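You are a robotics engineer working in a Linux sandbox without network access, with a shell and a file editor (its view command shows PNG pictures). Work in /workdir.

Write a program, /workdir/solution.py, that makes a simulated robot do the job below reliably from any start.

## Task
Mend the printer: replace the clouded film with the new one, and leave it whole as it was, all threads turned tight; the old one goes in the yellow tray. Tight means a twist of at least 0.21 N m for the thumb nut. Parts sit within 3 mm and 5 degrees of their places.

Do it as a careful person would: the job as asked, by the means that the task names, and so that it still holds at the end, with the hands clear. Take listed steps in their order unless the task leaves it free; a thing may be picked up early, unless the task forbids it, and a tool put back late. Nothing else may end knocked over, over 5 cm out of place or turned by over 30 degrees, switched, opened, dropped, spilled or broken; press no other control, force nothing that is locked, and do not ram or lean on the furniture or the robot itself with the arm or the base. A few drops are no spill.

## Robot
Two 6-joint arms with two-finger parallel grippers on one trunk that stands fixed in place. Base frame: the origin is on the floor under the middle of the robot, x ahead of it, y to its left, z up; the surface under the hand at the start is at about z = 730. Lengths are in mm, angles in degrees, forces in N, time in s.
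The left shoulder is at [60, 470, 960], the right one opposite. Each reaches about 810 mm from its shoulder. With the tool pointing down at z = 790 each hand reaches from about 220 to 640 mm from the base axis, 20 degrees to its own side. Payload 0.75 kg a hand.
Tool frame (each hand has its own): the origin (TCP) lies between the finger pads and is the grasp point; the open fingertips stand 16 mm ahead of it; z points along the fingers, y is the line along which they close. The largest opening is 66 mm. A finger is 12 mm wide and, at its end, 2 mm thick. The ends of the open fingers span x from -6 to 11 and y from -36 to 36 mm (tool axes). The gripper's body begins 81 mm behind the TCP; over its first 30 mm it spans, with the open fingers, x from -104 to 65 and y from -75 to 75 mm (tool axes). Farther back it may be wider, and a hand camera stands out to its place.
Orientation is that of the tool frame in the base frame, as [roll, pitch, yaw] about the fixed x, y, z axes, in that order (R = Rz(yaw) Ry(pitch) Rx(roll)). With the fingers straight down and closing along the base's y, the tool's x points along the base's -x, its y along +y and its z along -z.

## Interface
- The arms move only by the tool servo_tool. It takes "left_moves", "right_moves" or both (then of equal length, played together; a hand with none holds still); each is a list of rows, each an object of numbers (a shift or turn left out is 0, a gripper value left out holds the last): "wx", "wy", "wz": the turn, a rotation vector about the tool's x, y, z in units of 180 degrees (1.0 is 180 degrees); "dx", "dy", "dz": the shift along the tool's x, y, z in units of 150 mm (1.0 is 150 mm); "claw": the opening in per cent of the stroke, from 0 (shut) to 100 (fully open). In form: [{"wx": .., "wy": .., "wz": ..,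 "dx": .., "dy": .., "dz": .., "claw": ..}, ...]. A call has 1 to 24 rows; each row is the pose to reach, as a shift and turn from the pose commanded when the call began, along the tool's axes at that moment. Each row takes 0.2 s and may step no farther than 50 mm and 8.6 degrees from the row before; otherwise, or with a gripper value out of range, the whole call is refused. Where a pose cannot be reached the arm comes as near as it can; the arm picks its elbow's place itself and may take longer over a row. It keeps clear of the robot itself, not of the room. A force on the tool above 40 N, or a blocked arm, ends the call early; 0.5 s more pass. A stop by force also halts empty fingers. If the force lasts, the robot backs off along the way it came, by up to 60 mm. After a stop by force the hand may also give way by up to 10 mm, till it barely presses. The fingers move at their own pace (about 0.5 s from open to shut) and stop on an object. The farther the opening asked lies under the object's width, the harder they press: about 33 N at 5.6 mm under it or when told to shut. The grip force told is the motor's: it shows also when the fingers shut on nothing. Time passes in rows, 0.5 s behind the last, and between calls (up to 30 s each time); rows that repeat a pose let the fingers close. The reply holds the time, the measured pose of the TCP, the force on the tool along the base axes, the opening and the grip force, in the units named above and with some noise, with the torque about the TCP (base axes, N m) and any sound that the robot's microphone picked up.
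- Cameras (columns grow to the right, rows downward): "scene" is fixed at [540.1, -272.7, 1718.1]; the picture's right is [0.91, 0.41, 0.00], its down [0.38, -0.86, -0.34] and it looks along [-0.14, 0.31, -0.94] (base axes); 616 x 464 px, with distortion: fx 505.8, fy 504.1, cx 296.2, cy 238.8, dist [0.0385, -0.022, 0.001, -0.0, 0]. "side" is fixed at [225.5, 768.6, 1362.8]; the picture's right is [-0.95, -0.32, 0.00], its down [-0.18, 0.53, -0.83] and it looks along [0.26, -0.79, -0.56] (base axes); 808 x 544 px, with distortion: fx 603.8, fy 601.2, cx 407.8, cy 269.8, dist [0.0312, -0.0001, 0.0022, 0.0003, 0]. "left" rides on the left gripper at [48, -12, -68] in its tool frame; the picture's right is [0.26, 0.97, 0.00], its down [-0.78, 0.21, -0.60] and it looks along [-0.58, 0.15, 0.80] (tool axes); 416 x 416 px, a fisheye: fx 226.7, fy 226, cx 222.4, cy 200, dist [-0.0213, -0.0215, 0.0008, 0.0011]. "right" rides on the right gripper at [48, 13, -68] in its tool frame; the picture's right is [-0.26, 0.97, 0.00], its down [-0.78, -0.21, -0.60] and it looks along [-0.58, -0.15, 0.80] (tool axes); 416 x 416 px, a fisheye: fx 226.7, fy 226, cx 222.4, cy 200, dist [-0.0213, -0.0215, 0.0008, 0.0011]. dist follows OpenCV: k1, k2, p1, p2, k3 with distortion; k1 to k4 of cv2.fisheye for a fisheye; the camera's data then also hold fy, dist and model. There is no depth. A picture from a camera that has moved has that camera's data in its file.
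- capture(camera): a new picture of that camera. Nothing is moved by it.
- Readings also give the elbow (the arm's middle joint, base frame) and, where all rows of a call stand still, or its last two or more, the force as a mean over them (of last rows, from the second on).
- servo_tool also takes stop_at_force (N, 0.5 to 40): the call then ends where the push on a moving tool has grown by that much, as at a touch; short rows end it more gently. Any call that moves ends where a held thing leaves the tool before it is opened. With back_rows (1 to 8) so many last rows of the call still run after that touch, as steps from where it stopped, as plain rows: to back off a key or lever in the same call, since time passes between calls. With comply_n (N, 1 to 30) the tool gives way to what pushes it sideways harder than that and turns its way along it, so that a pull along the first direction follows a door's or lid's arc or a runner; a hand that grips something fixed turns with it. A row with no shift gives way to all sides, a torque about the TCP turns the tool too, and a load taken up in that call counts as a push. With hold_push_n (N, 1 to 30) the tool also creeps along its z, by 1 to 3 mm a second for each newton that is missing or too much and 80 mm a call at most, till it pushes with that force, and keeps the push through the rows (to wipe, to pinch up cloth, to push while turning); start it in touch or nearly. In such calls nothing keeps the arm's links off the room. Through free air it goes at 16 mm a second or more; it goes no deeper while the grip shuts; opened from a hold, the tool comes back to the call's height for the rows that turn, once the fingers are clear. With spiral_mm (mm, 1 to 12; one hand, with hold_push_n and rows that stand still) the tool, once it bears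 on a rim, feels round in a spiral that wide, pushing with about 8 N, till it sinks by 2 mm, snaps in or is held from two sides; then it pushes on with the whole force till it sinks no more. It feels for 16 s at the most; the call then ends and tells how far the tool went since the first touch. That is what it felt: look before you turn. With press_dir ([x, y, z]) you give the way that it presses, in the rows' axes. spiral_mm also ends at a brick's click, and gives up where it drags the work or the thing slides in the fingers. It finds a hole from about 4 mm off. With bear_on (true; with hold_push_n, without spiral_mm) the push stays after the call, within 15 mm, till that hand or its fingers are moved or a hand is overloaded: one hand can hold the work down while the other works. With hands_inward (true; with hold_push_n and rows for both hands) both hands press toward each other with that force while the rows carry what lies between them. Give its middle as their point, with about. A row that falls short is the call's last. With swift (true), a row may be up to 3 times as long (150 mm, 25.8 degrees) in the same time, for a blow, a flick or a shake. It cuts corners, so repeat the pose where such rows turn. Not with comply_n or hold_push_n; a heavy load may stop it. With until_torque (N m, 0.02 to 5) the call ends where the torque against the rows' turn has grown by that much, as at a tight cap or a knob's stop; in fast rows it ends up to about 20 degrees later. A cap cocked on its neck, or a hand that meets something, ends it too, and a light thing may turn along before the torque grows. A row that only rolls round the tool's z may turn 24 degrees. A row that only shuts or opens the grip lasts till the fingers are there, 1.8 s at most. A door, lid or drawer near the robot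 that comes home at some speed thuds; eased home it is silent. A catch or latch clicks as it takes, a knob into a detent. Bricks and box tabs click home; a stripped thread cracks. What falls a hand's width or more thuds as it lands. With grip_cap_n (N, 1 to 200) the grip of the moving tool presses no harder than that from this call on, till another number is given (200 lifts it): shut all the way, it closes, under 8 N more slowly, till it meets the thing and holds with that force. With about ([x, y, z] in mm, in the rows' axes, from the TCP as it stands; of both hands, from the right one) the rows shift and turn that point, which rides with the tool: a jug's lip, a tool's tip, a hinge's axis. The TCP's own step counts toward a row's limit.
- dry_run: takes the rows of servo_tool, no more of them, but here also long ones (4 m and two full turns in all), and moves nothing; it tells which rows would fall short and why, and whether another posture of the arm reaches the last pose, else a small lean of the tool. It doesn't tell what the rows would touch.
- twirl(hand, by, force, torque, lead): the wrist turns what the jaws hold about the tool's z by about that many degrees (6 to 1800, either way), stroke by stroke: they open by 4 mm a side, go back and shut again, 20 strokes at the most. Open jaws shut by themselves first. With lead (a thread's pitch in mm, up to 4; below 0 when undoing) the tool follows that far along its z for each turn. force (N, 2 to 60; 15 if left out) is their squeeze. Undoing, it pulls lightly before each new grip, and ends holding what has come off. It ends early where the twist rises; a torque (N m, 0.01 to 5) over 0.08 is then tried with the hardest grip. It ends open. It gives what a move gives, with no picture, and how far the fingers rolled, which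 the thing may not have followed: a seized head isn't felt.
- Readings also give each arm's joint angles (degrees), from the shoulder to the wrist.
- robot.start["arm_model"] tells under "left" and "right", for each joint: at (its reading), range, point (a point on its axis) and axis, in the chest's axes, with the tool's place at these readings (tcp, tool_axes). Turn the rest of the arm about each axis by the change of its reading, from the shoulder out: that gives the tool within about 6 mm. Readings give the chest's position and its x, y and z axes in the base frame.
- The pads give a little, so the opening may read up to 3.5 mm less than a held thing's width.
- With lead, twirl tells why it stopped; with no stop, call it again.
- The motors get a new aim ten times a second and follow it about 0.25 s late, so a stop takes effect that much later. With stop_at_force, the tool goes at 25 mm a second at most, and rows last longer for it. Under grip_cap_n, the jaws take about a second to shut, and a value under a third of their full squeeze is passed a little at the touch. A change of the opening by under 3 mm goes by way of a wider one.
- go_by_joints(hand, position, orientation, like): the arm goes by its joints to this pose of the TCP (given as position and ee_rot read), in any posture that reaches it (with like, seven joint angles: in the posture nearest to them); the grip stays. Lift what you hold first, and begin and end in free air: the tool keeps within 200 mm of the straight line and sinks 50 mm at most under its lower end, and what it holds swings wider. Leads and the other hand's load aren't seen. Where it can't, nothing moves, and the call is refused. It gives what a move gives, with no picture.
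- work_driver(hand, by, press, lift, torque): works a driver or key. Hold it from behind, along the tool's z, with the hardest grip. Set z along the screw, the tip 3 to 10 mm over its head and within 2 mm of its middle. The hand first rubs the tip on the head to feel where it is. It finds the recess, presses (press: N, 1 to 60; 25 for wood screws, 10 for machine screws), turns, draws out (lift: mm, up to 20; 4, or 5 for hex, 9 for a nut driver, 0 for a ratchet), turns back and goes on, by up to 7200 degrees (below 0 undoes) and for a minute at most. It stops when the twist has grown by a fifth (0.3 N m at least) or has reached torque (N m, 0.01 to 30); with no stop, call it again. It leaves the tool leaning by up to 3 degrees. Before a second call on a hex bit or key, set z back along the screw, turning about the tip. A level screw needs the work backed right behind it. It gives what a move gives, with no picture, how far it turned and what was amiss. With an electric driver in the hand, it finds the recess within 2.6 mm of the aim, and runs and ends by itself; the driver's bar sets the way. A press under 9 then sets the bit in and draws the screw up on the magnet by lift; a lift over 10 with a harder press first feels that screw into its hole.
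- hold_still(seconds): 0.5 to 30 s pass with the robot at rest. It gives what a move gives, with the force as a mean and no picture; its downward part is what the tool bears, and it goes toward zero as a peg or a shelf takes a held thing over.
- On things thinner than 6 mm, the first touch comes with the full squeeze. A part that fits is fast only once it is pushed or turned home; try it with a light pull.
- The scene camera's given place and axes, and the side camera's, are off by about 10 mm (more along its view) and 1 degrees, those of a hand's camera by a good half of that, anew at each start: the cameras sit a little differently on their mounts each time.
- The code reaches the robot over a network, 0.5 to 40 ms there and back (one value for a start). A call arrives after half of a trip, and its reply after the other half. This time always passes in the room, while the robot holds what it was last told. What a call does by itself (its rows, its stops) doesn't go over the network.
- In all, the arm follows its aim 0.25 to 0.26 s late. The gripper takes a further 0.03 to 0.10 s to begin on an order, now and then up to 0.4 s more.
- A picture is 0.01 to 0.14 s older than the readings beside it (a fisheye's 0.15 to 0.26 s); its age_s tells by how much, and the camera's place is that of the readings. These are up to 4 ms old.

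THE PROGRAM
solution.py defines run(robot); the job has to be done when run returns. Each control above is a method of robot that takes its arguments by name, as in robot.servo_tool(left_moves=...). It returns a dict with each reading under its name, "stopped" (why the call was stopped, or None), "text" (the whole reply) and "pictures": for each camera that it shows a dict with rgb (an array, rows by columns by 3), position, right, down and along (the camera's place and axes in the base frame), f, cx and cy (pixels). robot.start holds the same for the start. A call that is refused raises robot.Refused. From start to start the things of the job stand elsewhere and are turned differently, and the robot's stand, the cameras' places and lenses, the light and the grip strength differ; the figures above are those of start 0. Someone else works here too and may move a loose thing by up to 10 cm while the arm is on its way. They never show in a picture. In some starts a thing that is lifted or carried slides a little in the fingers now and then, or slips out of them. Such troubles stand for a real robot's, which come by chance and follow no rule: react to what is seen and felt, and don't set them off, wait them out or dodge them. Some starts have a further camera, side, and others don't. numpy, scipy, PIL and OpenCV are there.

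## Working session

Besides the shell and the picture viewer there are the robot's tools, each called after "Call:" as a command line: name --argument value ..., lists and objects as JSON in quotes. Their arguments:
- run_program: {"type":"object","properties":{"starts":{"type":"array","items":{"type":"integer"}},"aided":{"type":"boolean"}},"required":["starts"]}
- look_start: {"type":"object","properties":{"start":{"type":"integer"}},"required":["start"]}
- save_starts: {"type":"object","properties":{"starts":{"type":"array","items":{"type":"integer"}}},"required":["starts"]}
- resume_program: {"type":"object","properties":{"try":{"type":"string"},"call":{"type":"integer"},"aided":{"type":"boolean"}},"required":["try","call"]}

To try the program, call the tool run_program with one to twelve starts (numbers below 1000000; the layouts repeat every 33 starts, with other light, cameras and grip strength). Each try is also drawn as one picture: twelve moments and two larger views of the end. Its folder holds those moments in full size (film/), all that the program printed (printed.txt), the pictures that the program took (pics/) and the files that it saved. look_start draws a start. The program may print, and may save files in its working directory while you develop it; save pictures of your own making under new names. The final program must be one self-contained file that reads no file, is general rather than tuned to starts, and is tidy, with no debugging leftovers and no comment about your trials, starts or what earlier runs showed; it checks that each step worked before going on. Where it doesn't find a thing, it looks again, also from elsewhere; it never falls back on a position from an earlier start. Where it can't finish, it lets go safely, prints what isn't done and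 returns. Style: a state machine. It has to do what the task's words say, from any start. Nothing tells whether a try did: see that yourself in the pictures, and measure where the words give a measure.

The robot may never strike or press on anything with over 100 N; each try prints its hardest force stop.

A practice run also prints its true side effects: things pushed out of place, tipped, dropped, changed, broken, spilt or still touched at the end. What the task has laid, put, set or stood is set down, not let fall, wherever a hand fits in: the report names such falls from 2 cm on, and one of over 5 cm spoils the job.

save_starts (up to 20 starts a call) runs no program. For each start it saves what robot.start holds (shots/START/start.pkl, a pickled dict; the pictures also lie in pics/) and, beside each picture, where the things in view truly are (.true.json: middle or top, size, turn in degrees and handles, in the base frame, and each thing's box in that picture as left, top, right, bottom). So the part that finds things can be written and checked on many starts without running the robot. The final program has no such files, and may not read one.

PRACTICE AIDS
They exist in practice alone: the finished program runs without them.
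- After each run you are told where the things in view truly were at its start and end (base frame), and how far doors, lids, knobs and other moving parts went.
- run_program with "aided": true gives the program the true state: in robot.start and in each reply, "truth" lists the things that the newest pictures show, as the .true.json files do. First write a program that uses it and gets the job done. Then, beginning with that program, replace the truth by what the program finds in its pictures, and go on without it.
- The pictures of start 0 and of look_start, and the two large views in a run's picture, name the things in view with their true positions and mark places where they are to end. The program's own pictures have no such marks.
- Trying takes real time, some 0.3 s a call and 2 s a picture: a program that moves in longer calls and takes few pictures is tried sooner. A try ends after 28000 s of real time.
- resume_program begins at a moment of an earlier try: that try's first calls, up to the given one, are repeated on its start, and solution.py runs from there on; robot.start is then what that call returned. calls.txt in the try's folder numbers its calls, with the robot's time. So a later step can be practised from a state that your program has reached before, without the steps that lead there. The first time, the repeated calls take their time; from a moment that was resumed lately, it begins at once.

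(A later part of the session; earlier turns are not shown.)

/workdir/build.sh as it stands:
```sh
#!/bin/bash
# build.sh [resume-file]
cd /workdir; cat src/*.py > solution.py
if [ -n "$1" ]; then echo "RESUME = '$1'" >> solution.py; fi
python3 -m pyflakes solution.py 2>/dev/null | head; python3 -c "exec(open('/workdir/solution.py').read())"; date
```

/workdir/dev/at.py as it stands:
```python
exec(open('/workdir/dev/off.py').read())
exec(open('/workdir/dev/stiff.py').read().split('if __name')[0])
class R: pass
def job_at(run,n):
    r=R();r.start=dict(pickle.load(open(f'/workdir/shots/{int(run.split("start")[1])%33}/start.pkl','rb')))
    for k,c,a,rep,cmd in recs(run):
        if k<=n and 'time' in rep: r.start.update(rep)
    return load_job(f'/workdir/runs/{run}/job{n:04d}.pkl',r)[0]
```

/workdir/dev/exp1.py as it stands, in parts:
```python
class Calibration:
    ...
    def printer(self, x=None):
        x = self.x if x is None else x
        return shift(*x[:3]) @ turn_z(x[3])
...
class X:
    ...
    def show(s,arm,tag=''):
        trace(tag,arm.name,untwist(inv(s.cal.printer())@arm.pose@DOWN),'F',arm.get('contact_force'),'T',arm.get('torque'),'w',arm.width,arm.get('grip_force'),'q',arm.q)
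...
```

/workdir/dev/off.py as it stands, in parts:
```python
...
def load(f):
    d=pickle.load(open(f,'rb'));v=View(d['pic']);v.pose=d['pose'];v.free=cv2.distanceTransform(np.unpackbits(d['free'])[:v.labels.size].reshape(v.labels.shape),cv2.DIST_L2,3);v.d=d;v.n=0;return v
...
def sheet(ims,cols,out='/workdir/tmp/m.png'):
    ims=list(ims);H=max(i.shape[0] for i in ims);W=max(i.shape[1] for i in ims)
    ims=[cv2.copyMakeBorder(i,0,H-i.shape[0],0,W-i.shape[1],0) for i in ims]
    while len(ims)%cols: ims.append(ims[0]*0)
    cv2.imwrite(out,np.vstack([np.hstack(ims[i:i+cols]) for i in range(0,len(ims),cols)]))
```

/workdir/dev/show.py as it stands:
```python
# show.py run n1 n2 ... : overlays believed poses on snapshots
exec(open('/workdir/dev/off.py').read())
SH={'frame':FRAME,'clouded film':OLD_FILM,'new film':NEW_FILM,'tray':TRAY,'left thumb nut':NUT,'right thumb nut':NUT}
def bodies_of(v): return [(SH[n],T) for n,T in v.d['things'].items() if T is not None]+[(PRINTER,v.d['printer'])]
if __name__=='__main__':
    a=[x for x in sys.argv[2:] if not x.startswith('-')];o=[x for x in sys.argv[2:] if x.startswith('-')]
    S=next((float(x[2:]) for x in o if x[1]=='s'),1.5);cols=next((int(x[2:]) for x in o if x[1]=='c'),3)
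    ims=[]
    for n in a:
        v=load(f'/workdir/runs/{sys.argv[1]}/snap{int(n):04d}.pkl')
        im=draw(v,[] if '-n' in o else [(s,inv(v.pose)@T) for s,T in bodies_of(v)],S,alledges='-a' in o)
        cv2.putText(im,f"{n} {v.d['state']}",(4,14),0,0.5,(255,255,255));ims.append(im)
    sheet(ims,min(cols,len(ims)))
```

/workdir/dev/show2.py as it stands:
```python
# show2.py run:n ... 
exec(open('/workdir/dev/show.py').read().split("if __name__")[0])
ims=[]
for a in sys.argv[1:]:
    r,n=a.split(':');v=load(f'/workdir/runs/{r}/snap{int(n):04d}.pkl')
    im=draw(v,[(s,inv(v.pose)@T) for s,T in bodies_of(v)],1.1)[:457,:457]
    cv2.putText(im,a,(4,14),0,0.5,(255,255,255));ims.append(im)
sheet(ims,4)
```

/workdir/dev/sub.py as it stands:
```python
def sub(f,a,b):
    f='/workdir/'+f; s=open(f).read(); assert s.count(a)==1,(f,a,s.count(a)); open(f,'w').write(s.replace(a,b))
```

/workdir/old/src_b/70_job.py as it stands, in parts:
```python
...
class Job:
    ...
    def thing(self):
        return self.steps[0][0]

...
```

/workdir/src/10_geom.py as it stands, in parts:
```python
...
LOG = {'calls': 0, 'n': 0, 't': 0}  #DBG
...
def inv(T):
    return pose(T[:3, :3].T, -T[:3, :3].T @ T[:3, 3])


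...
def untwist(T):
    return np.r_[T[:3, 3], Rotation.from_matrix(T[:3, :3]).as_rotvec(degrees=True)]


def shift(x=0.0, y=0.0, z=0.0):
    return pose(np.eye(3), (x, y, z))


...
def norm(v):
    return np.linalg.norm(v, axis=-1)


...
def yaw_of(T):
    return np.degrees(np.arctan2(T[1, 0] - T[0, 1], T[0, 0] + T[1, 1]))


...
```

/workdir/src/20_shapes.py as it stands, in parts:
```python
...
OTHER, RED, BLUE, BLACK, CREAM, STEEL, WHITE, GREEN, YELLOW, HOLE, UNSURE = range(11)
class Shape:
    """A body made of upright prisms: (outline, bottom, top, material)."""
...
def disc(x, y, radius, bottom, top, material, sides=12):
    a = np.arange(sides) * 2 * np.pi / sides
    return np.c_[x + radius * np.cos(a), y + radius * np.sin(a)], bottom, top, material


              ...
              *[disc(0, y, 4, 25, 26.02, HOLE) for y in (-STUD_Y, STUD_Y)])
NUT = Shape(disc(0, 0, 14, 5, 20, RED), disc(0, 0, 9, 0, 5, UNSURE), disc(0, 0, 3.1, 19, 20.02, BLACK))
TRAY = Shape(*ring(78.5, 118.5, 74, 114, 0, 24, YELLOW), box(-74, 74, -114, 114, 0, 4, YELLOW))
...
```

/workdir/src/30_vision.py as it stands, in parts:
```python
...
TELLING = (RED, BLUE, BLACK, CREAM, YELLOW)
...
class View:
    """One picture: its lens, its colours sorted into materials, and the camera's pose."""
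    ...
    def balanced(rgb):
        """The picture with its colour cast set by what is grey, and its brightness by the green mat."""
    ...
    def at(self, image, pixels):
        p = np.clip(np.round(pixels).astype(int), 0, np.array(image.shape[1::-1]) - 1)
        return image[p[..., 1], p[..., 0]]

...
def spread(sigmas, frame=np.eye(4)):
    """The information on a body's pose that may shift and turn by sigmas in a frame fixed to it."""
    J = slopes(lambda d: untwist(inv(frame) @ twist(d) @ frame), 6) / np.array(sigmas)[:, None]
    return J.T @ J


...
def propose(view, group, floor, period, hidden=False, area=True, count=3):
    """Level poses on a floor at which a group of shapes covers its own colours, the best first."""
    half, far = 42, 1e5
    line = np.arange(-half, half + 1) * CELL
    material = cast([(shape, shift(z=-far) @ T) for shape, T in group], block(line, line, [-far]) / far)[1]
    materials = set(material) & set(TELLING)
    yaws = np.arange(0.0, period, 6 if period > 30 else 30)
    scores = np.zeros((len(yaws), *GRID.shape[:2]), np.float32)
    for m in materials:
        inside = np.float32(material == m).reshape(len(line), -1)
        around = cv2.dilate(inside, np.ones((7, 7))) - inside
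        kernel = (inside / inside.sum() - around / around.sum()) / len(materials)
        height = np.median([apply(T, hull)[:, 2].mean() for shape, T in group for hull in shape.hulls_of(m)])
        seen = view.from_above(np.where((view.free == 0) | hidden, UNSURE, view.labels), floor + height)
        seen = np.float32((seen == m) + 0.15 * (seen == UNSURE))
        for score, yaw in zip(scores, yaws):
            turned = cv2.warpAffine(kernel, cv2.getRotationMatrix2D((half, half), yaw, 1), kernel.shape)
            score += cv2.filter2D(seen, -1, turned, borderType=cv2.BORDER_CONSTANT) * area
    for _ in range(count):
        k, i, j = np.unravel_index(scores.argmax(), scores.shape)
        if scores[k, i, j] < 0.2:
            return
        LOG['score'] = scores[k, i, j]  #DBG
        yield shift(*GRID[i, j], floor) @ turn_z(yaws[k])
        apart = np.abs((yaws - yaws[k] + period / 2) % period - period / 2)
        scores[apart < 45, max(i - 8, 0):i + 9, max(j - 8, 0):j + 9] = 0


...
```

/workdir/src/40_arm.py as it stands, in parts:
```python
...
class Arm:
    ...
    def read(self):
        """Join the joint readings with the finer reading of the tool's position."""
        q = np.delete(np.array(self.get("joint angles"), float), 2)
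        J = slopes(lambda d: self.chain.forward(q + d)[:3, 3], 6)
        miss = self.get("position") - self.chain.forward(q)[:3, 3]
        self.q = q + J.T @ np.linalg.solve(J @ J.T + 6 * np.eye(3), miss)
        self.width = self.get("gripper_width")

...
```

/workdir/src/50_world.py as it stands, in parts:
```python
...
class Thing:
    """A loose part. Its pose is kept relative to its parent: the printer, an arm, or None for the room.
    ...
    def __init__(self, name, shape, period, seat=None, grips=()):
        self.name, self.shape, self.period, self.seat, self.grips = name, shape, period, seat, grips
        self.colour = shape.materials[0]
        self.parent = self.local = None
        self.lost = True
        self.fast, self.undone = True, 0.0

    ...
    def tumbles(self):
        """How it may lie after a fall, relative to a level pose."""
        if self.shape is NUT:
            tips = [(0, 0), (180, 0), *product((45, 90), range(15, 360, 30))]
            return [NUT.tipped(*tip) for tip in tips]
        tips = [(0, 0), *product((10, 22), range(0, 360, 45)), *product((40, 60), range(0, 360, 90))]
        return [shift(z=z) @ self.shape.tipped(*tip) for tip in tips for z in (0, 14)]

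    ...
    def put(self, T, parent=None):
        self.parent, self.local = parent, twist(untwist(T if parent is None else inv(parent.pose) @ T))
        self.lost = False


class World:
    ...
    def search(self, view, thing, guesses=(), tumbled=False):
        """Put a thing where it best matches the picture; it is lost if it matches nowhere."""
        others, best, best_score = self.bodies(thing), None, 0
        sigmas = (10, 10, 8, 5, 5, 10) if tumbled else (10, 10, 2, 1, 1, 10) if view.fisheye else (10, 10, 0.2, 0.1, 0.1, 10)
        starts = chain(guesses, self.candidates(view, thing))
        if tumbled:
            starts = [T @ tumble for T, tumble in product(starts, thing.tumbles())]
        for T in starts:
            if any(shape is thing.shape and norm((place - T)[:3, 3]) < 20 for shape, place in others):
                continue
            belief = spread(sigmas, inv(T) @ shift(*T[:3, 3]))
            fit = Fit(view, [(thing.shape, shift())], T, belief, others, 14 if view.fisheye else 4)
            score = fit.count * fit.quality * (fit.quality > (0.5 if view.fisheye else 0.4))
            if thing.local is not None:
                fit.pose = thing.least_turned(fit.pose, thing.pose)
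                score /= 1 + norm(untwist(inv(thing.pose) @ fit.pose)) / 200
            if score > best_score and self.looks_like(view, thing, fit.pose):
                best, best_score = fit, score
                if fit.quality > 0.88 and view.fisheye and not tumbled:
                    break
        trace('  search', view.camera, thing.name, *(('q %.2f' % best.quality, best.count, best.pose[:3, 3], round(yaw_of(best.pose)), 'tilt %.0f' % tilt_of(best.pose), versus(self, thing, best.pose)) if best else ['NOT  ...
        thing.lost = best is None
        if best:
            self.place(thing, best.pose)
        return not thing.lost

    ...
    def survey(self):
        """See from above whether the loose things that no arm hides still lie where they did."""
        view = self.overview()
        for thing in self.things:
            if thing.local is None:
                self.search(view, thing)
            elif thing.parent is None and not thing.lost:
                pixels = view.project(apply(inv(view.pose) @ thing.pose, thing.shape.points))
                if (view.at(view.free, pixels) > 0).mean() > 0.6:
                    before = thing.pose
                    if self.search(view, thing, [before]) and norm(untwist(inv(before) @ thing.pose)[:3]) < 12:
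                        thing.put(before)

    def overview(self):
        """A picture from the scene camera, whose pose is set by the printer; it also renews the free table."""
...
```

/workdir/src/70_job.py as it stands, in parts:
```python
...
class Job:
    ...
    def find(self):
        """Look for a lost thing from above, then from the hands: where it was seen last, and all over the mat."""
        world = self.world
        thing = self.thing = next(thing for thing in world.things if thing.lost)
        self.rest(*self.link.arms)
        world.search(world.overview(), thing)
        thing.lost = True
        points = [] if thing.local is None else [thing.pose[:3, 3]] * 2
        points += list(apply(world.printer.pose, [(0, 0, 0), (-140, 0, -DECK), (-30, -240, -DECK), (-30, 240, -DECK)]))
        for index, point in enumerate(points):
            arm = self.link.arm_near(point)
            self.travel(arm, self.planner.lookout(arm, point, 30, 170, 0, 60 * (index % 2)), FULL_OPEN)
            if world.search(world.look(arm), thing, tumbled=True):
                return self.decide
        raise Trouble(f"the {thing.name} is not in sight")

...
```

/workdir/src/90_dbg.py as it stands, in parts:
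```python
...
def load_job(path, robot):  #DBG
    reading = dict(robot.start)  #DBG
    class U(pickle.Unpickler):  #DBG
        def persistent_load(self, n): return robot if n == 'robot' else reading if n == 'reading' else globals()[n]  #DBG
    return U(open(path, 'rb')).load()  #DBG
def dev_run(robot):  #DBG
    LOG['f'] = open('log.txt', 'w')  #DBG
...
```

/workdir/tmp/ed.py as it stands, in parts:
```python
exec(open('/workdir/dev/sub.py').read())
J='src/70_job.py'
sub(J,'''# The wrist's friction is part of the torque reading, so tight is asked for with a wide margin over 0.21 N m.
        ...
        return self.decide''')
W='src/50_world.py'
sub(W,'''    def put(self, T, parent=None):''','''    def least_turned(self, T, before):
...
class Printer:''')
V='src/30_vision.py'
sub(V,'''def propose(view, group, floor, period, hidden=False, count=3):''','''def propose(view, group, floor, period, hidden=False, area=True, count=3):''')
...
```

View /workdir/tmp/m.png

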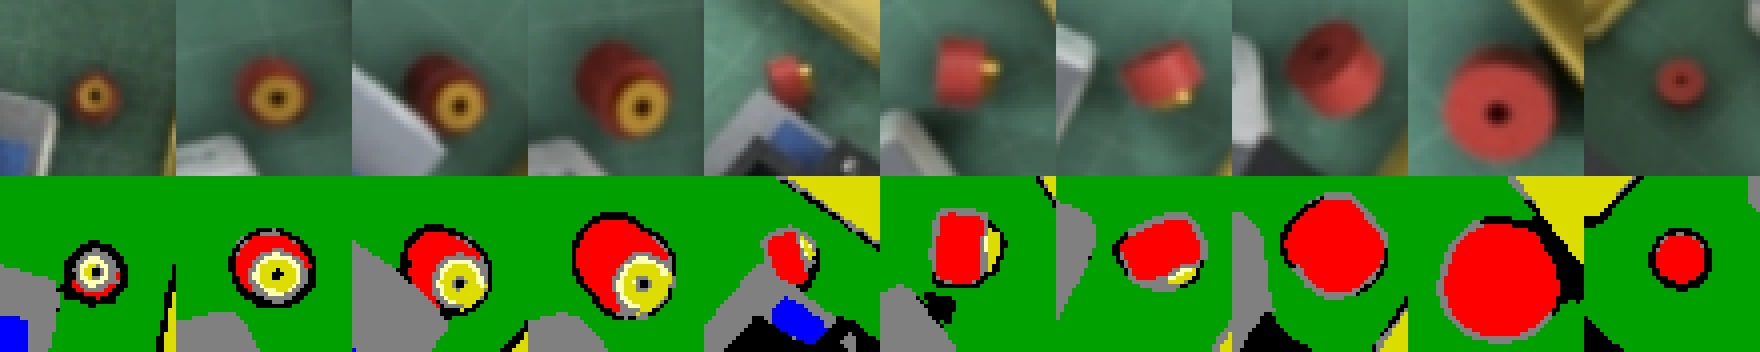

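```bash
cd /workdir && export OMP_NUM_THREADS=1 OPENBLAS_NUM_THREADS=1; cat > tmp/e1.py <<'EOF'
exec(open('/workdir/dev/sub.py').read())
sub('src/30_vision.py','materials = set(material) & set(TELLING)','materials = [m for m in TELLING if (material == m).sum() > 10]')
sub('src/20_shapes.py','NUT = Shape(disc(0, 0, 14, 5, 20, RED), disc(0, 0, 9, 0, 5, UNSURE), disc(0, 0, 3.1, 19, 20.02, BLACK))','NUT = Shape(disc(0, 0, 14, 5, 20, RED), disc(0, 0, 9, 0, 5, YELLOW), disc(0, 0, 3.1, -0.02, 20.02, BLACK))')
sub('src/50_world.py','''        sigmas = (10, 10, 8, 5, 5, 10) if tumbled else (10, 10, 2, 1, 1, 10) if view.fisheye else (10, 10, 0.2, 0.1, 0.1, 10)
''','''        slack = 5 if tumbled and thing.shape is not NUT else 1 if view.fisheye else 0.1
''')
sub('src/50_world.py','spread(sigmas, inv(T) @ shift(*T[:3, 3]))','spread((10, 10, 2 * slack, slack, slack, 10), inv(T) @ shift(*T[:3, 3]))')
sub('src/50_world.py','''                    before = thing.pose
                    if self.search(view, thing, [before]) and norm(untwist(inv(before) @ thing.pose)[:3]) < 12:
                        thing.put(before)
''','''                    before, showed = thing.pose, thing.shows_from_above
                    thing.shows_from_above = self.search(view, thing, [before])
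                    if norm((thing.pose - before)[:3, 3]) < 12:
                        thing.local, thing.lost = before, showed and not thing.shows_from_above
''')
sub('src/50_world.py','''        self.lost = True
        self.fast''','''        self.lost, self.shows_from_above = True, False
        self.fast''')
sub('src/90_dbg.py','''    return U(open(path, 'rb')).load()  #DBG
''','''    j = U(open(path, 'rb')).load()  #DBG
    for t in j[0].world.things: t.__dict__ = {**Thing('', t.shape, 1).__dict__, **t.__dict__}  #DBG
    return j  #DBG
''')
EOF
python3 tmp/e1.py && ./build.sh; cat > dev/tumb.py <<'EOF'
# tumb.py run:n:thing ... : redo the search of a find state
exec(open('/workdir/dev/at.py').read())
for a in sys.argv[1:]:
    r,n,name=a.split(':');n=int(n)
    k=max(int(f[-8:-4]) for f in glob.glob(f'/workdir/runs/{r}/job*.pkl') if int(f[-8:-4])<n)
    job=job_at(r,k);w=job.world;v=load(f'/workdir/runs/{r}/snap{n:04d}.pkl');v.camera=v.d['cam'];LOG['truth']=v.d['truth']
    th=next(t for t in w.things if t.name.startswith(name));th.local=v.d['things'][th.name]
    P=v.d['printer'];w.printer.x[:4]=*P[:3,3],yaw_of(P)
    t0=time.time();print(a,end=' ');w.search(v,th,tumbled=v.fisheye);print('     %.1fs'%(time.time()-t0),end=' ')
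EOF
python3 dev/tumb.py 025_start211:{75,77,79,81,83}:left 025_start209:{83,85,87,89,91}:left 025_start210:76:left 025_start204:{75,77}:left 025_start207:81:left 024_start200:165:frame 024_start201:162:frame 024_start202:{156,158,161,163}:frame 024_start203:268:new 024_start199:{187,343}:frame | cut -c1-170
```

```text
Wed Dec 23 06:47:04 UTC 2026
025_start211:75:left [0 0s]   search scene left thumb nut NOT FOUND
     0.1s 025_start211:77:left [0 0s]   search right left thumb nut q 0.75 27 [348.66   1.79 748.6 ] -133 tilt 180 err [ 1.7  2.8 -1.4] 13 tilt 180
     2.5s 025_start211:79:left [0 0s]   search right left thumb nut q 0.79 30 [348.57   1.54 748.52] 111 tilt 180 err [ 1.6  2.5 -1.5] -13 tilt 180
     2.6s 025_start211:81:left [0 0s]   search right left thumb nut q 0.74 26 [348.06   2.52 748.25] -72 tilt 180 err [ 1.1  3.5 -1.8] 14 tilt 180
     1.6s 025_start211:83:left [0 0s]   search right left thumb nut q 0.86 37 [348.48   2.41 748.21] -101 tilt 180 err [ 1.5  3.4 -1.8] -15 tilt 180
     1.4s 025_start209:83:left [0 0s]   search scene left thumb nut q 0.80 8 [352.01 155.91 727.43] 120 tilt 0 err [-9.  -2.1 -6.6] 8 tilt 90
     0.1s 025_start209:85:left [0 0s]   search left left thumb nut q 0.97 30 [360.16 168.77 740.59] 97 tilt 90 err [-7.   2.9 -3.4] 15 tilt 90
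     2.5s 025_start209:87:left [0 0s]   search left left thumb nut q 0.94 16 [358.54 169.72 740.67] 105 tilt 90 err [-7.4  3.  -3.3] -7 tilt 90
     2.4s 025_start209:89:left [0 0s]   search left left thumb nut NOT FOUND
     1.7s 025_start209:91:left [0 0s]   search left left thumb nut q 0.90 35 [361.39 168.92 740.81] 97 tilt 90 err [-5.8  3.1 -3.2] 15 tilt 90
     2.7s 025_start210:76:left [0 0s]   search left left thumb nut q 0.93 41 [326.11 120.64 728.04] 116 tilt 0 err [ 2.1 -1.4 -2. ] 6 tilt 0
     3.0s 025_start204:75:left [0 0s]   search scene left thumb nut q 1.00 17 [259.85 -13.58 730.64] 120 tilt 0 err [5.8 1.4 0.6] -0 tilt 0
     0.1s 025_start204:77:left [0 0s]   search right left thumb nut q 1.00 44 [258.9  -14.4  730.25] 118 tilt 0 err [4.9 0.6 0.2] -2 tilt 0
     1.5s 025_start207:81:left [0 0s]   search left left thumb nut q 0.93 41 [291.95  34.51 727.83] 65 tilt 0 err [ 3.9 -0.5 -2.2] -13 tilt 0
     4.5s 024_start200:165:frame [0 0s]   search right frame q 0.92 253 [384.94 -88.33 815.47] -12 tilt 13 err [ 1.6  0.3 -0.9] 1 tilt 13
     24.9s 024_start201:162:frame [0 0s]   search right frame NOT FOUND
     44.0s 024_start202:156:frame [0 0s]   search right frame q 0.94 223 [417.98 -15.83 802.6 ] -3 tilt 9 err [ 2.   3.  -1.6] 0 tilt 9
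     15.7s 024_start202:158:frame [0 0s]   search right frame q 0.94 240 [418.01 -16.33 802.29] -3 tilt 9 err [ 2.   2.6 -1.9] -0 tilt 9
     16.2s 024_start202:161:frame [0 0s]   search left frame q 0.94 202 [417.17 -16.12 802.78] -3 tilt 10 err [ 1.4  2.9 -1.4] -0 tilt 9
     15.2s 024_start202:163:frame [0 0s]   search left frame q 0.68 79 [397.11  27.45 822.06] -81 tilt 27 err [-15.1  47.7  16.6] -78 tilt 9
     13.0s 024_start203:268:new [0 0s]   search right new film q 0.99 246 [ 263.03 -121.98  741.63] 12 tilt 7 err [-0.5  0.8 -0.5] -0 tilt 7
     40.7s 024_start199:187:frame [0 0s]   search right frame q 0.92 214 [ 393.83 -166.66  791.86] 20 tilt 6 err [-0.4 -0.2 -3.2] -0 tilt 6
     22.7s 024_start199:343:frame [0 0s]   search right frame q 0.92 236 [ 300.18 -214.96  727.27] 0 tilt 1 err [-0.8 -1.1 -2.7] 0 tilt 180
     15.4s 
```

```bash
cd /workdir && export OMP_NUM_THREADS=1 OPENBLAS_NUM_THREADS=1; cat > tmp/e1.py <<'EOF'
exec(open('/workdir/dev/sub.py').read())
sub('src/50_world.py','for T, tumble in product(starts, thing.tumbles())]','for tumble, T in product(thing.tumbles(), starts)]')
sub('src/50_world.py','if fit.quality > 0.88 and view.fisheye and not tumbled:','if fit.quality > 0.88 and view.fisheye and (fit.count > 100 or not tumbled):')
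sub('src/70_job.py','''        world.search(world.overview(), thing)
''','''        guesses = [thing.pose] if world.search(world.overview(), thing) else []
''')
sub('src/70_job.py','thing, tumbled=True)','thing, guesses, tumbled=True)')
sub('dev/tumb.py','w.search(v,th,tumbled','w.search(v,th,[th.pose],tumbled')
EOF
python3 tmp/e1.py && ./build.sh; python3 dev/tumb.py 024_start200:165:frame 024_start201:162:frame 024_start202:{156,163}:frame 024_start203:268:new 024_start199:{187,343}:frame | cut -c1-170; python3 dev/show2.py 024_start200:165 024_start201:162 024_start202:163 024_start203:268
```

```text
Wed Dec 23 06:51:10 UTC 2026
024_start200:165:frame [0 0s]   search right frame q 0.92 252 [384.97 -88.33 815.43] -12 tilt 13 err [ 1.6  0.3 -0.9] 1 tilt 13
     1.5s 024_start201:162:frame [0 0s]   search right frame q 0.88 235 [383.58 -44.99 813.56] -19 tilt 17 err [ 1.1 -2.  -2. ] 1 tilt 18
     1.7s 024_start202:156:frame [0 0s]   search right frame q 0.93 221 [418.06 -15.78 802.41] -3 tilt 9 err [ 2.   3.  -1.7] 0 tilt 9
     0.6s 024_start202:163:frame [0 0s]   search left frame q 0.98 102 [418.91 -15.97 801.72] -3 tilt 10 err [ 3.1  2.9 -2.5] -0 tilt 9
     6.5s 024_start203:268:new [0 0s]   search right new film q 0.99 245 [ 263.05 -121.97  741.48] 12 tilt 7 err [-0.6  0.8 -0.6] -0 tilt 7
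     1.2s 024_start199:187:frame [0 0s]   search right frame q 0.92 212 [ 393.85 -166.64  791.82] 20 tilt 6 err [-0.4 -0.2 -3.3] -0 tilt 6
     0.6s 024_start199:343:frame [0 0s]   search right frame q 0.91 234 [ 300.25 -214.95  727.13] 0 tilt 1 err [-0.7 -1.1 -2.9] 0 tilt 180
     0.7s 
```

View /workdir/tmp/m.png

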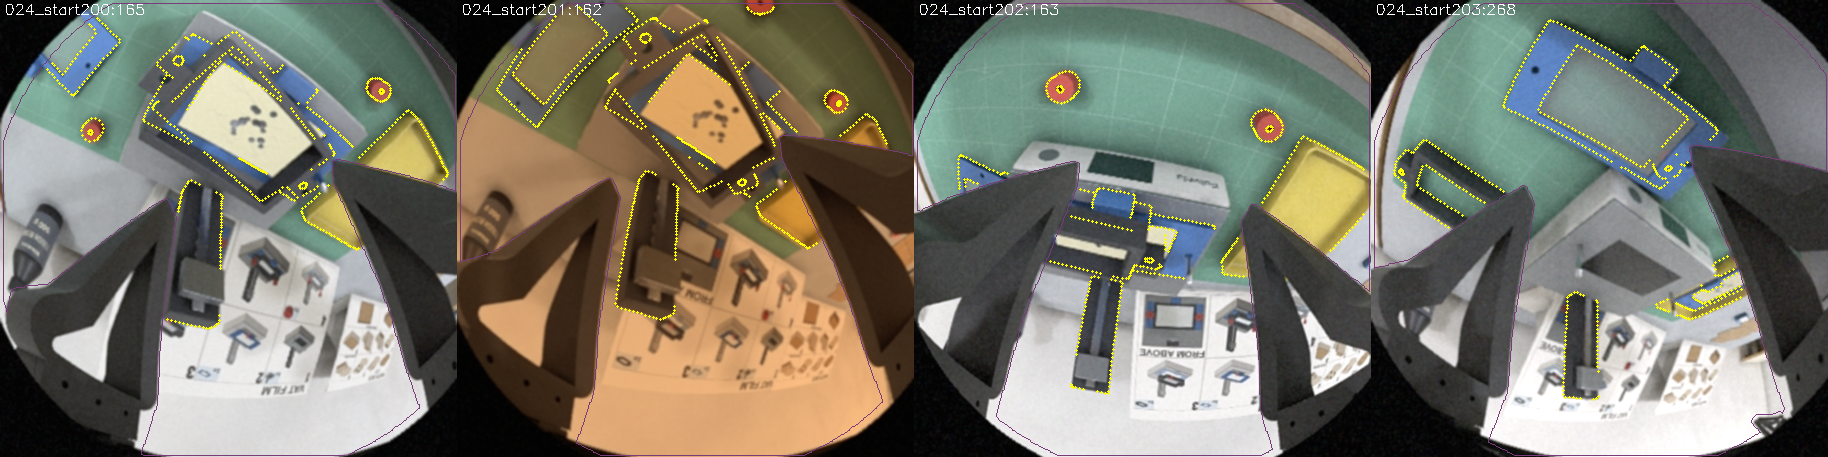

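```bash
cd /workdir && export OMP_NUM_THREADS=1 OPENBLAS_NUM_THREADS=1; cat > tmp/t7.py <<'EOF'
exec(open('/workdir/dev/show.py').read().split("if __name__")[0])
ims=[]
fs=[f for f in sorted(glob.glob('/workdir/runs/024_start201/snap*.pkl'))]
for f in fs[:60]:
    d=pickle.load(open(f,'rb'))
    if d['cam']!='right': continue
    rgb=d['pic']['rgb'];b=View.balanced(rgb);g=b.sum((0,1))/(rgb+.5).sum((0,1))
    print(f[-8:-4],g/g[1],end='; ')
    if len(ims)<3 or f[-8:-4]=='0162': ims.append(np.vstack([rgb,np.clip(b,0,255).astype(np.uint8)])[...,::-1])
sheet(ims,4)
EOF
python3 tmp/t7.py
```

```text
0015 [0.99 1.   0.82]; 0017 [0.99 1.   0.82]; 0019 [0.96 1.   0.83]; 0079 [0.93 1.   0.85]; 0081 [0.92 1.   0.85]; 0086 [0.93 1.   0.85]; 0092 [0.92 1.   0.85]; 0096 [0.93 1.   0.85]; 0100 [0.93 1.   0.85]; 0104 [0.93 1.   0.85]; 0110 [0.93 1.   0.85]; 0120 [0.94 1.   0.85]; 0122 [0.94 1.   0.88]; 0132 [0.91 1.   0.87]; 0135 [0.91 1.   0.85]; 0137 [0.91 1.   0.85]; 0150 [0.96 1.   0.83]; 0162 [0.98 1.   0.83]; 0209 [0.96 1.   0.84]; 0211 [0.97 1.   0.83]; 0213 [0.96 1.   0.83]; 0215 [0.95 1.   0.85]; 0217 [1.   1.   0.82]; 0229 [0.96 1.   0.83]; 0231 [0.97 1.   0.84]; 0233 [0.96 1.   0.83]; 0235 [0.95 1.   0.85]; 0237 [1.   1.   0.81]; 
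```

View /workdir/tmp/m.png

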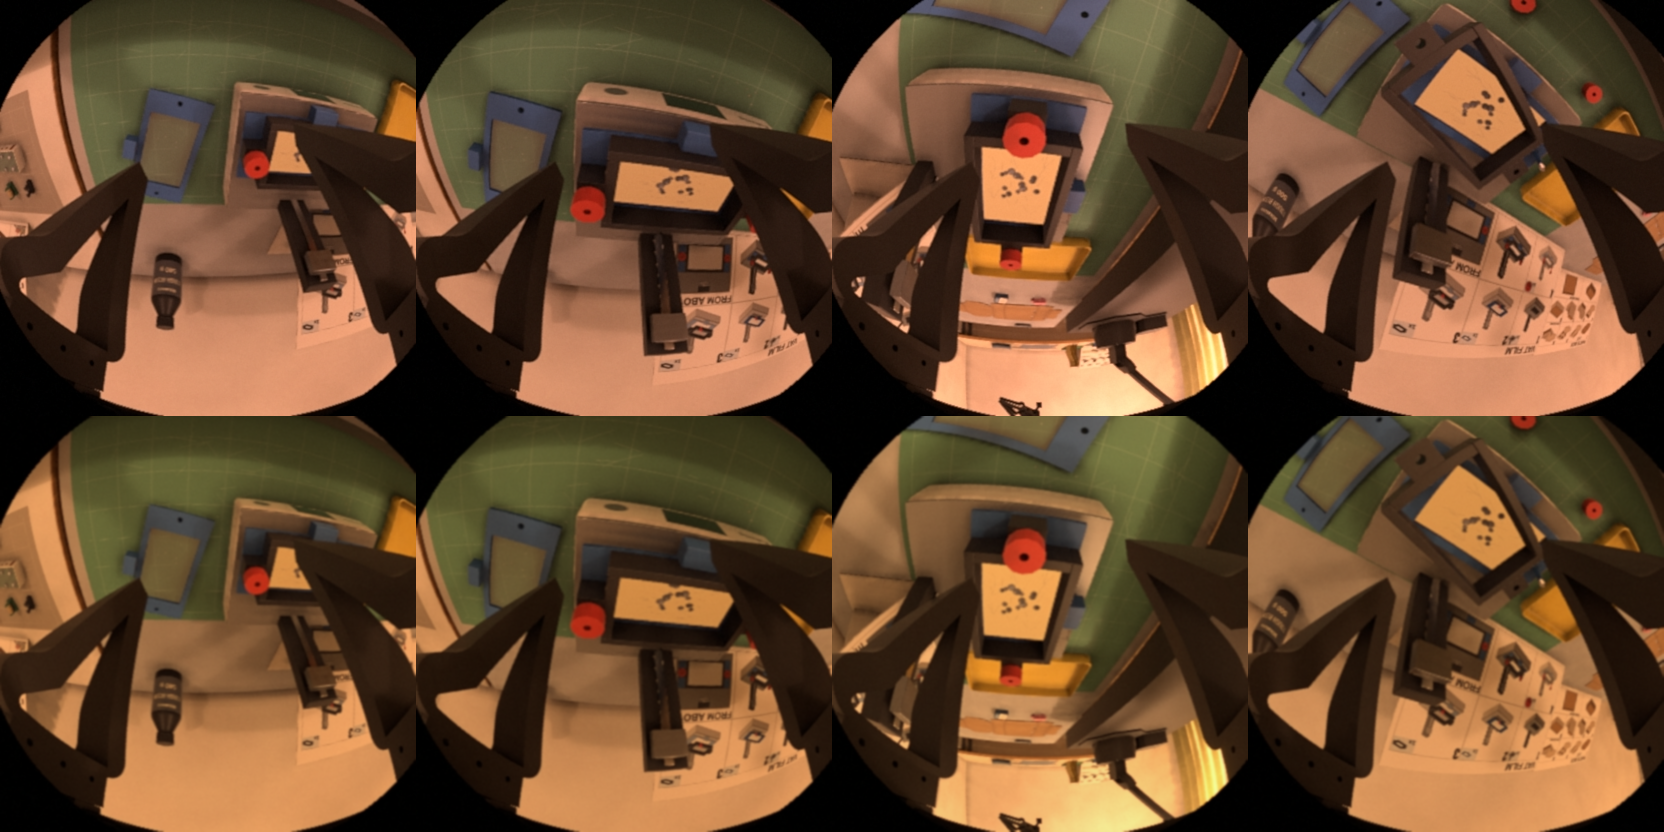

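```bash
cd /workdir && ls && wc -l src/*.py && cat build.sh && cat src/10_geom.py src/20_shapes.py
```

```text
build.sh
dev
old
pics
runs
shots
solution.py
src
start0
tmp
  139 src/10_geom.py
  125 src/20_shapes.py
  295 src/30_vision.py
  255 src/40_arm.py
   31 src/45_grips.py
  301 src/50_world.py
  176 src/60_plan.py
  471 src/70_job.py
   52 src/90_dbg.py
 1845 total
#!/bin/bash
# build.sh [resume-file]
cd /workdir; cat src/*.py > solution.py
if [ -n "$1" ]; then echo "RESUME = '$1'" >> solution.py; fi
python3 -m pyflakes solution.py 2>/dev/null | head; python3 -c "exec(open('/workdir/solution.py').read())"; date
from collections import Counter, namedtuple
from contextlib import suppress
from functools import lru_cache
from itertools import chain, product

import cv2
import numpy as np
from scipy.spatial.transform import Rotation
import pickle, time, sys  #DBG
np.set_printoptions(precision=2, suppress=True, linewidth=250)  #DBG
LOG = {'calls': 0, 'n': 0, 't': 0}  #DBG
def trace(*a): print('[%d %.0fs]' % (LOG['calls'], LOG['t']), *a, file=LOG.get('f') or sys.stdout, flush=True)  #DBG

# ---------------------------------------------------------------------------
# Poses (4 x 4 matrices, mm and degrees)
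# ---------------------------------------------------------------------------


def pose(rotation, position):
    T = np.eye(4)
    T[:3, :3], T[:3, 3] = rotation, position
    return T


def inv(T):
    return pose(T[:3, :3].T, -T[:3, :3].T @ T[:3, 3])


def apply(T, points):
    return np.asarray(points, float) @ T[:3, :3].T + T[:3, 3]


def twist(x):
    """The pose for a shift x[:3] and a rotation vector x[3:]."""
    return pose(cv2.Rodrigues(np.radians(np.array(x[3:], float)))[0], x[:3])


def untwist(T):
    return np.r_[T[:3, 3], Rotation.from_matrix(T[:3, :3]).as_rotvec(degrees=True)]


def shift(x=0.0, y=0.0, z=0.0):
    return pose(np.eye(3), (x, y, z))


def turn_x(angle):
    return twist([0, 0, 0, angle, 0, 0])


def turn_y(angle):
    return twist([0, 0, 0, 0, angle, 0])


def turn_z(angle):
    return twist([0, 0, 0, 0, 0, angle])


def wrap(angle):
    return (angle + 180) % 360 - 180


def norm(v):
    return np.linalg.norm(v, axis=-1)


def lean_of(T):
    """The level rotation vector that tips the vertical into T's z axis."""
    z = T[:3, 2]
    side = np.hypot(z[0], z[1])
    return np.array([-z[1], z[0], 0]) * np.degrees(np.arctan2(side, z[2])) / max(side, 1e-9)


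def leaned(lean):
    return twist(np.r_[0, 0, 0, lean])


def tilt_of(T):
    return np.degrees(np.arccos(np.clip(T[2, 2], -1, 1)))


def yaw_of(T):
    return np.degrees(np.arctan2(T[1, 0] - T[0, 1], T[0, 0] + T[1, 1]))


def levelled(T, z=None):
    return shift(T[0, 3], T[1, 3], T[2, 3] if z is None else z) @ turn_z(yaw_of(T))


def slopes(function, size, step=0.01):
    """The Jacobian at zero of a function of a vector."""
    at_zero = function(np.zeros(size))
    return np.array([function(d) - at_zero for d in np.eye(size) * step]).T / step


def block(xs, ys, zs):
    return np.array([(x, y, z) for x in xs for y in ys for z in zs], float)


DOWN = turn_y(180)

# ---------------------------------------------------------------------------
# Arm kinematics
# ---------------------------------------------------------------------------

UPPER_ARM, UPPER_BEND, FOREARM, HAND = 305.85, 11.23, 300.0, 199.7
JOINT_LOW = np.array([-170, -100, 24, -150, 12, -171])
JOINT_HIGH = np.array([170, 66, 172, 150, 122, 171])


def joint_margin(q):
    return min((q - JOINT_LOW).min(), (JOINT_HIGH - q).min())


class Chain:
    """Waist, shoulder, elbow and a three-joint wrist."""

    def __init__(self, shoulder, sense):
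        self.shoulder, self.sense = np.array(shoulder, float), sense

    def forward(self, q):
        s = self.sense
        return (shift(*self.shoulder) @ turn_z(s * q[0]) @ turn_y(q[1] + UPPER_BEND) @ shift(z=UPPER_ARM)
                @ turn_y(q[2] - UPPER_BEND) @ shift(z=FOREARM)
                @ turn_z(s * q[3]) @ turn_y(q[4]) @ turn_z(s * q[5]) @ shift(z=HAND))

    def inverse(self, T):
        x, y, z = T[:3, 3] - HAND * T[:3, 2] - self.shoulder
        cosine = (x * x + y * y + z * z - UPPER_ARM ** 2 - FOREARM ** 2) / (2 * UPPER_ARM * FOREARM)
        elbow = np.arccos(np.clip(cosine, -1, 1))
        upper = (np.arctan2(np.hypot(x, y), z)
                 - np.arctan2(FOREARM * np.sin(elbow), UPPER_ARM + FOREARM * np.cos(elbow)))
        waist, upper, elbow = np.degrees([np.arctan2(y, x), upper, elbow])
        R = (turn_z(waist) @ turn_y(upper + elbow))[:3, :3].T @ T[:3, :3]
        a, b, c = np.degrees([np.arctan2(R[1, 2], R[0, 2]), np.arccos(np.clip(R[2, 2], -1, 1)),
                              np.arctan2(R[2, 1], -R[2, 0])])
        s = self.sense
        return np.array([s * waist, upper - UPPER_BEND, elbow + UPPER_BEND, s * a, b, s * c])


# ---------------------------------------------------------------------------
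# Shapes of the things. The printer's frame has its origin on the deck midway
# between the studs, x toward the tower and y along the studs; each part has
# its origin in the middle of its underside and the same axes when mounted.
# ---------------------------------------------------------------------------

OTHER, RED, BLUE, BLACK, CREAM, STEEL, WHITE, GREEN, YELLOW, HOLE, UNSURE = range(11)


class Shape:
    """A body made of upright prisms: (outline, bottom, top, material)."""

    def __init__(self, *prisms):
        self.prisms = prisms
        normals, offsets, first, edges = [], [], [], []
        for outline, bottom, top, _ in prisms:
            along = np.roll(outline, -1, 0) - outline
            outward = np.c_[along[:, 1], -along[:, 0]] / norm(along)[:, None]
            first.append(len(normals))
            normals += [(a, b, 0) for a, b in outward] + [(0, 0, 1), (0, 0, -1)]
            offsets += list((outward * outline).sum(1)) + [top, -bottom]
            low, high = (np.c_[outline, np.full(len(outline), z)] for z in (bottom, top))
            edges += [np.stack(ends, 1) for ends in
                      ((low, np.roll(low, -1, 0)), (high, np.roll(high, -1, 0)), (low, high))]
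        self.normals, self.offsets, self.first = np.array(normals, float), np.array(offsets, float), first
        self.edges = np.concatenate(edges)
        self.materials = np.array([p[3] for p in prisms])
        self.hulls = [np.concatenate([np.c_[p[0], np.full(len(p[0]), z)] for z in p[1:3]]) for p in prisms]
        self.points = dotted(self.edges, 12)
        self.low, self.high = self.points.min(0), self.points.max(0)

    def hulls_of(self, material):
        return [hull for hull, m in zip(self.hulls, self.materials) if m == material]

    def tipped(self, tilt, bearing):
        """Its pose when tipped toward a bearing, with its middle over the same spot and its lowest point at z = 0."""
        T = turn_z(bearing) @ turn_y(tilt) @ turn_z(-bearing)
        middle = (self.low + self.high) / 2
        return shift(*(middle - apply(T, middle))[:2], -apply(T, self.points)[:, 2].min()) @ T

    def cast(self, T, rays):
        """Distance and material that camera rays meet, with the body at T in the camera's frame."""
        rate = rays @ T[:3, :3] @ self.normals.T
        rate[np.abs(rate) < 1e-9] = 1e-9
        t = (self.offsets - self.normals @ inv(T)[:3, 3]) / rate
        enter = np.maximum.reduceat(np.where(rate < 0, t, -np.inf), self.first, 1)
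        leave = np.minimum.reduceat(np.where(rate > 0, t, np.inf), self.first, 1)
        enter[(enter > leave) | (enter < 0)] = np.inf
        return enter.min(1), np.where(np.isfinite(enter.min(1)), self.materials[enter.argmin(1)], OTHER)

    def distance(self, T, points, most=30.0):
        """A lower bound of the points' distance from the body at T (negative inside), up to most."""
        points = apply(inv(T), points)
        points = points[((points > self.low - most) & (points < self.high + most)).all(1)]
        if not len(points):
            return most
        return np.maximum.reduceat(points @ self.normals.T - self.offsets, self.first, 1).min()


def dotted(edges, gap):
    """Points along edges, at most gap apart."""
    points = np.concatenate([np.linspace(a, b, int(norm(b - a) / gap) + 2) for a, b in edges])
    return np.unique(points.round(1), axis=0)


def box(x0, x1, y0, y1, bottom, top, material):
    return np.array([(x0, y0), (x1, y0), (x1, y1), (x0, y1)], float), bottom, top, material


def disc(x, y, radius, bottom, top, material, sides=12):
    a = np.arange(sides) * 2 * np.pi / sides
    return np.c_[x + radius * np.cos(a), y + radius * np.sin(a)], bottom, top, material


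def ring(x_out, y_out, x_in, y_in, *rest):
    return [box(-x_out, -x_in, -y_out, y_out, *rest), box(x_in, x_out, -y_out, y_out, *rest),
            box(-x_in, x_in, y_in, y_out, *rest), box(-x_in, x_in, -y_out, -y_in, *rest)]


TABLE, DECK, STUD_Y, STUD_TOP, FILM_TOP, FRAME_TOP = 730.0, 60.0, 86.0, 42.0, 6.0, 32.0
CARRIER = [*ring(48, 98, 38, 64, 1.8, 6, BLUE), *ring(48, 98, 44, 72, 0, 1.8, BLUE), box(-68, -48, -16.7, 16.7, 0, 20, BLUE)]
NEW_FILM = Shape(*CARRIER)
OLD_FILM = Shape(*CARRIER, box(-38, 38, -64, 64, 0, 1.8, CREAM))
FRAME = Shape(*ring(46.8, 73.9, 38.7, 64.4, 0, 26, BLACK),
              box(-13.9, 13.9, 73.9, 98, 0, 26, BLACK), box(-13.9, 13.9, -98, -73.9, 0, 26, BLACK),
              *[disc(0, y, 4, 25, 26.02, HOLE) for y in (-STUD_Y, STUD_Y)])
NUT = Shape(disc(0, 0, 14, 5, 20, RED), disc(0, 0, 9, 0, 5, YELLOW), disc(0, 0, 3.1, -0.02, 20.02, BLACK))
TRAY = Shape(*ring(78.5, 118.5, 74, 114, 0, 24, YELLOW), box(-74, 74, -114, 114, 0, 4, YELLOW))
PRINTER = Shape(box(-70.5, 114.3, -104, 104, -3, 0, STEEL), box(-72, 116.7, -106, 106, -58, -3, WHITE),
                box(92.5, 111.2, -21.6, 21.6, 0, 155, BLACK),
                box(76, 94, -18, 18, 118, 148, UNSURE), box(86, 94, -6, 6, 0, 155, UNSURE),
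                *[disc(0, y, 3.2, 0, STUD_TOP, UNSURE, 6) for y in (-STUD_Y, STUD_Y)])
SCREEN = Shape(box(-35, 35, -61.5, 61.5, -1, 0.2, BLACK))
# Space to keep out of: the robot's platform (base frame), and the leaflet and all else behind the printer.
PLATFORM = Shape(box(-200, 178, -800, 800, 600, 836, UNSURE))
BACKDROP = [Shape(box(150, 600, -70, 800, -60, 210, UNSURE)), Shape(box(300, 600, -800, -70, -60, 210, UNSURE))]
ROOM_AT_TAB = Shape(box(-90, -48, -20, 20, 0, 20, UNSURE))

# One finger in the tool's frame, with y counted from its pad: cross-sections
# (z, x from, x to, y from, y to) and three straight edges of its outline.
FINGER = np.array([(16, -0.5, 8.5, 0, 2.5), (-25, -15.5, 16, 4, 22.5), (-36, -19, 20, 5, 23),
                   (-40.5, -21, 24, 5.5, 40.5), (-54.5, -25, 22.5, 7, 33), (-80, -20, 14, 8.5, 33)])
FINGER_EDGES = np.array([[(2.47, -0.15, 16.69), (-3.02, 0.16, 14.11)],
                         [(-4.18, 0.76, 8.14), (-24.36, 6.48, -48.52)],
                         [(9.40, 4.24, 11.46), (15.72, 17.61, -19.11)]])


# The rest of the hand: the fingers' rail, the camera, the housing opposite to it and the wrist.
HAND_BLOCKS = [block((-30, 35), (-75, 75), (-125, -79)), block((30, 68), (-28, 28), (-100, -58)),
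               block((-102, -30), (-21, 21), (-135, -96)), block((-112, -100), (-21, 21), (-135, -108)),
               block((-32, 32), (-36, 36), (-230, -125))]


def finger_hulls(width):
    corners = np.array([[(x, y + width / 2, s[0]) for x in s[1:3] for y in s[3:]] for s in FINGER])
    return [corners[i:i + 2].reshape(-1, 3) * (1, side, 1) for side in (-1, 1) for i in range(len(FINGER) - 1)]


@lru_cache
def hand_points(width):
    """Points on the edges of the hand, for keeping it clear of things."""
    pairs = [(i, i | bit) for i in range(8) for bit in (1, 2, 4) if not i & bit]
    return dotted([(h[i], h[j]) for h in finger_hulls(width) + HAND_BLOCKS for i, j in pairs], 12)
```

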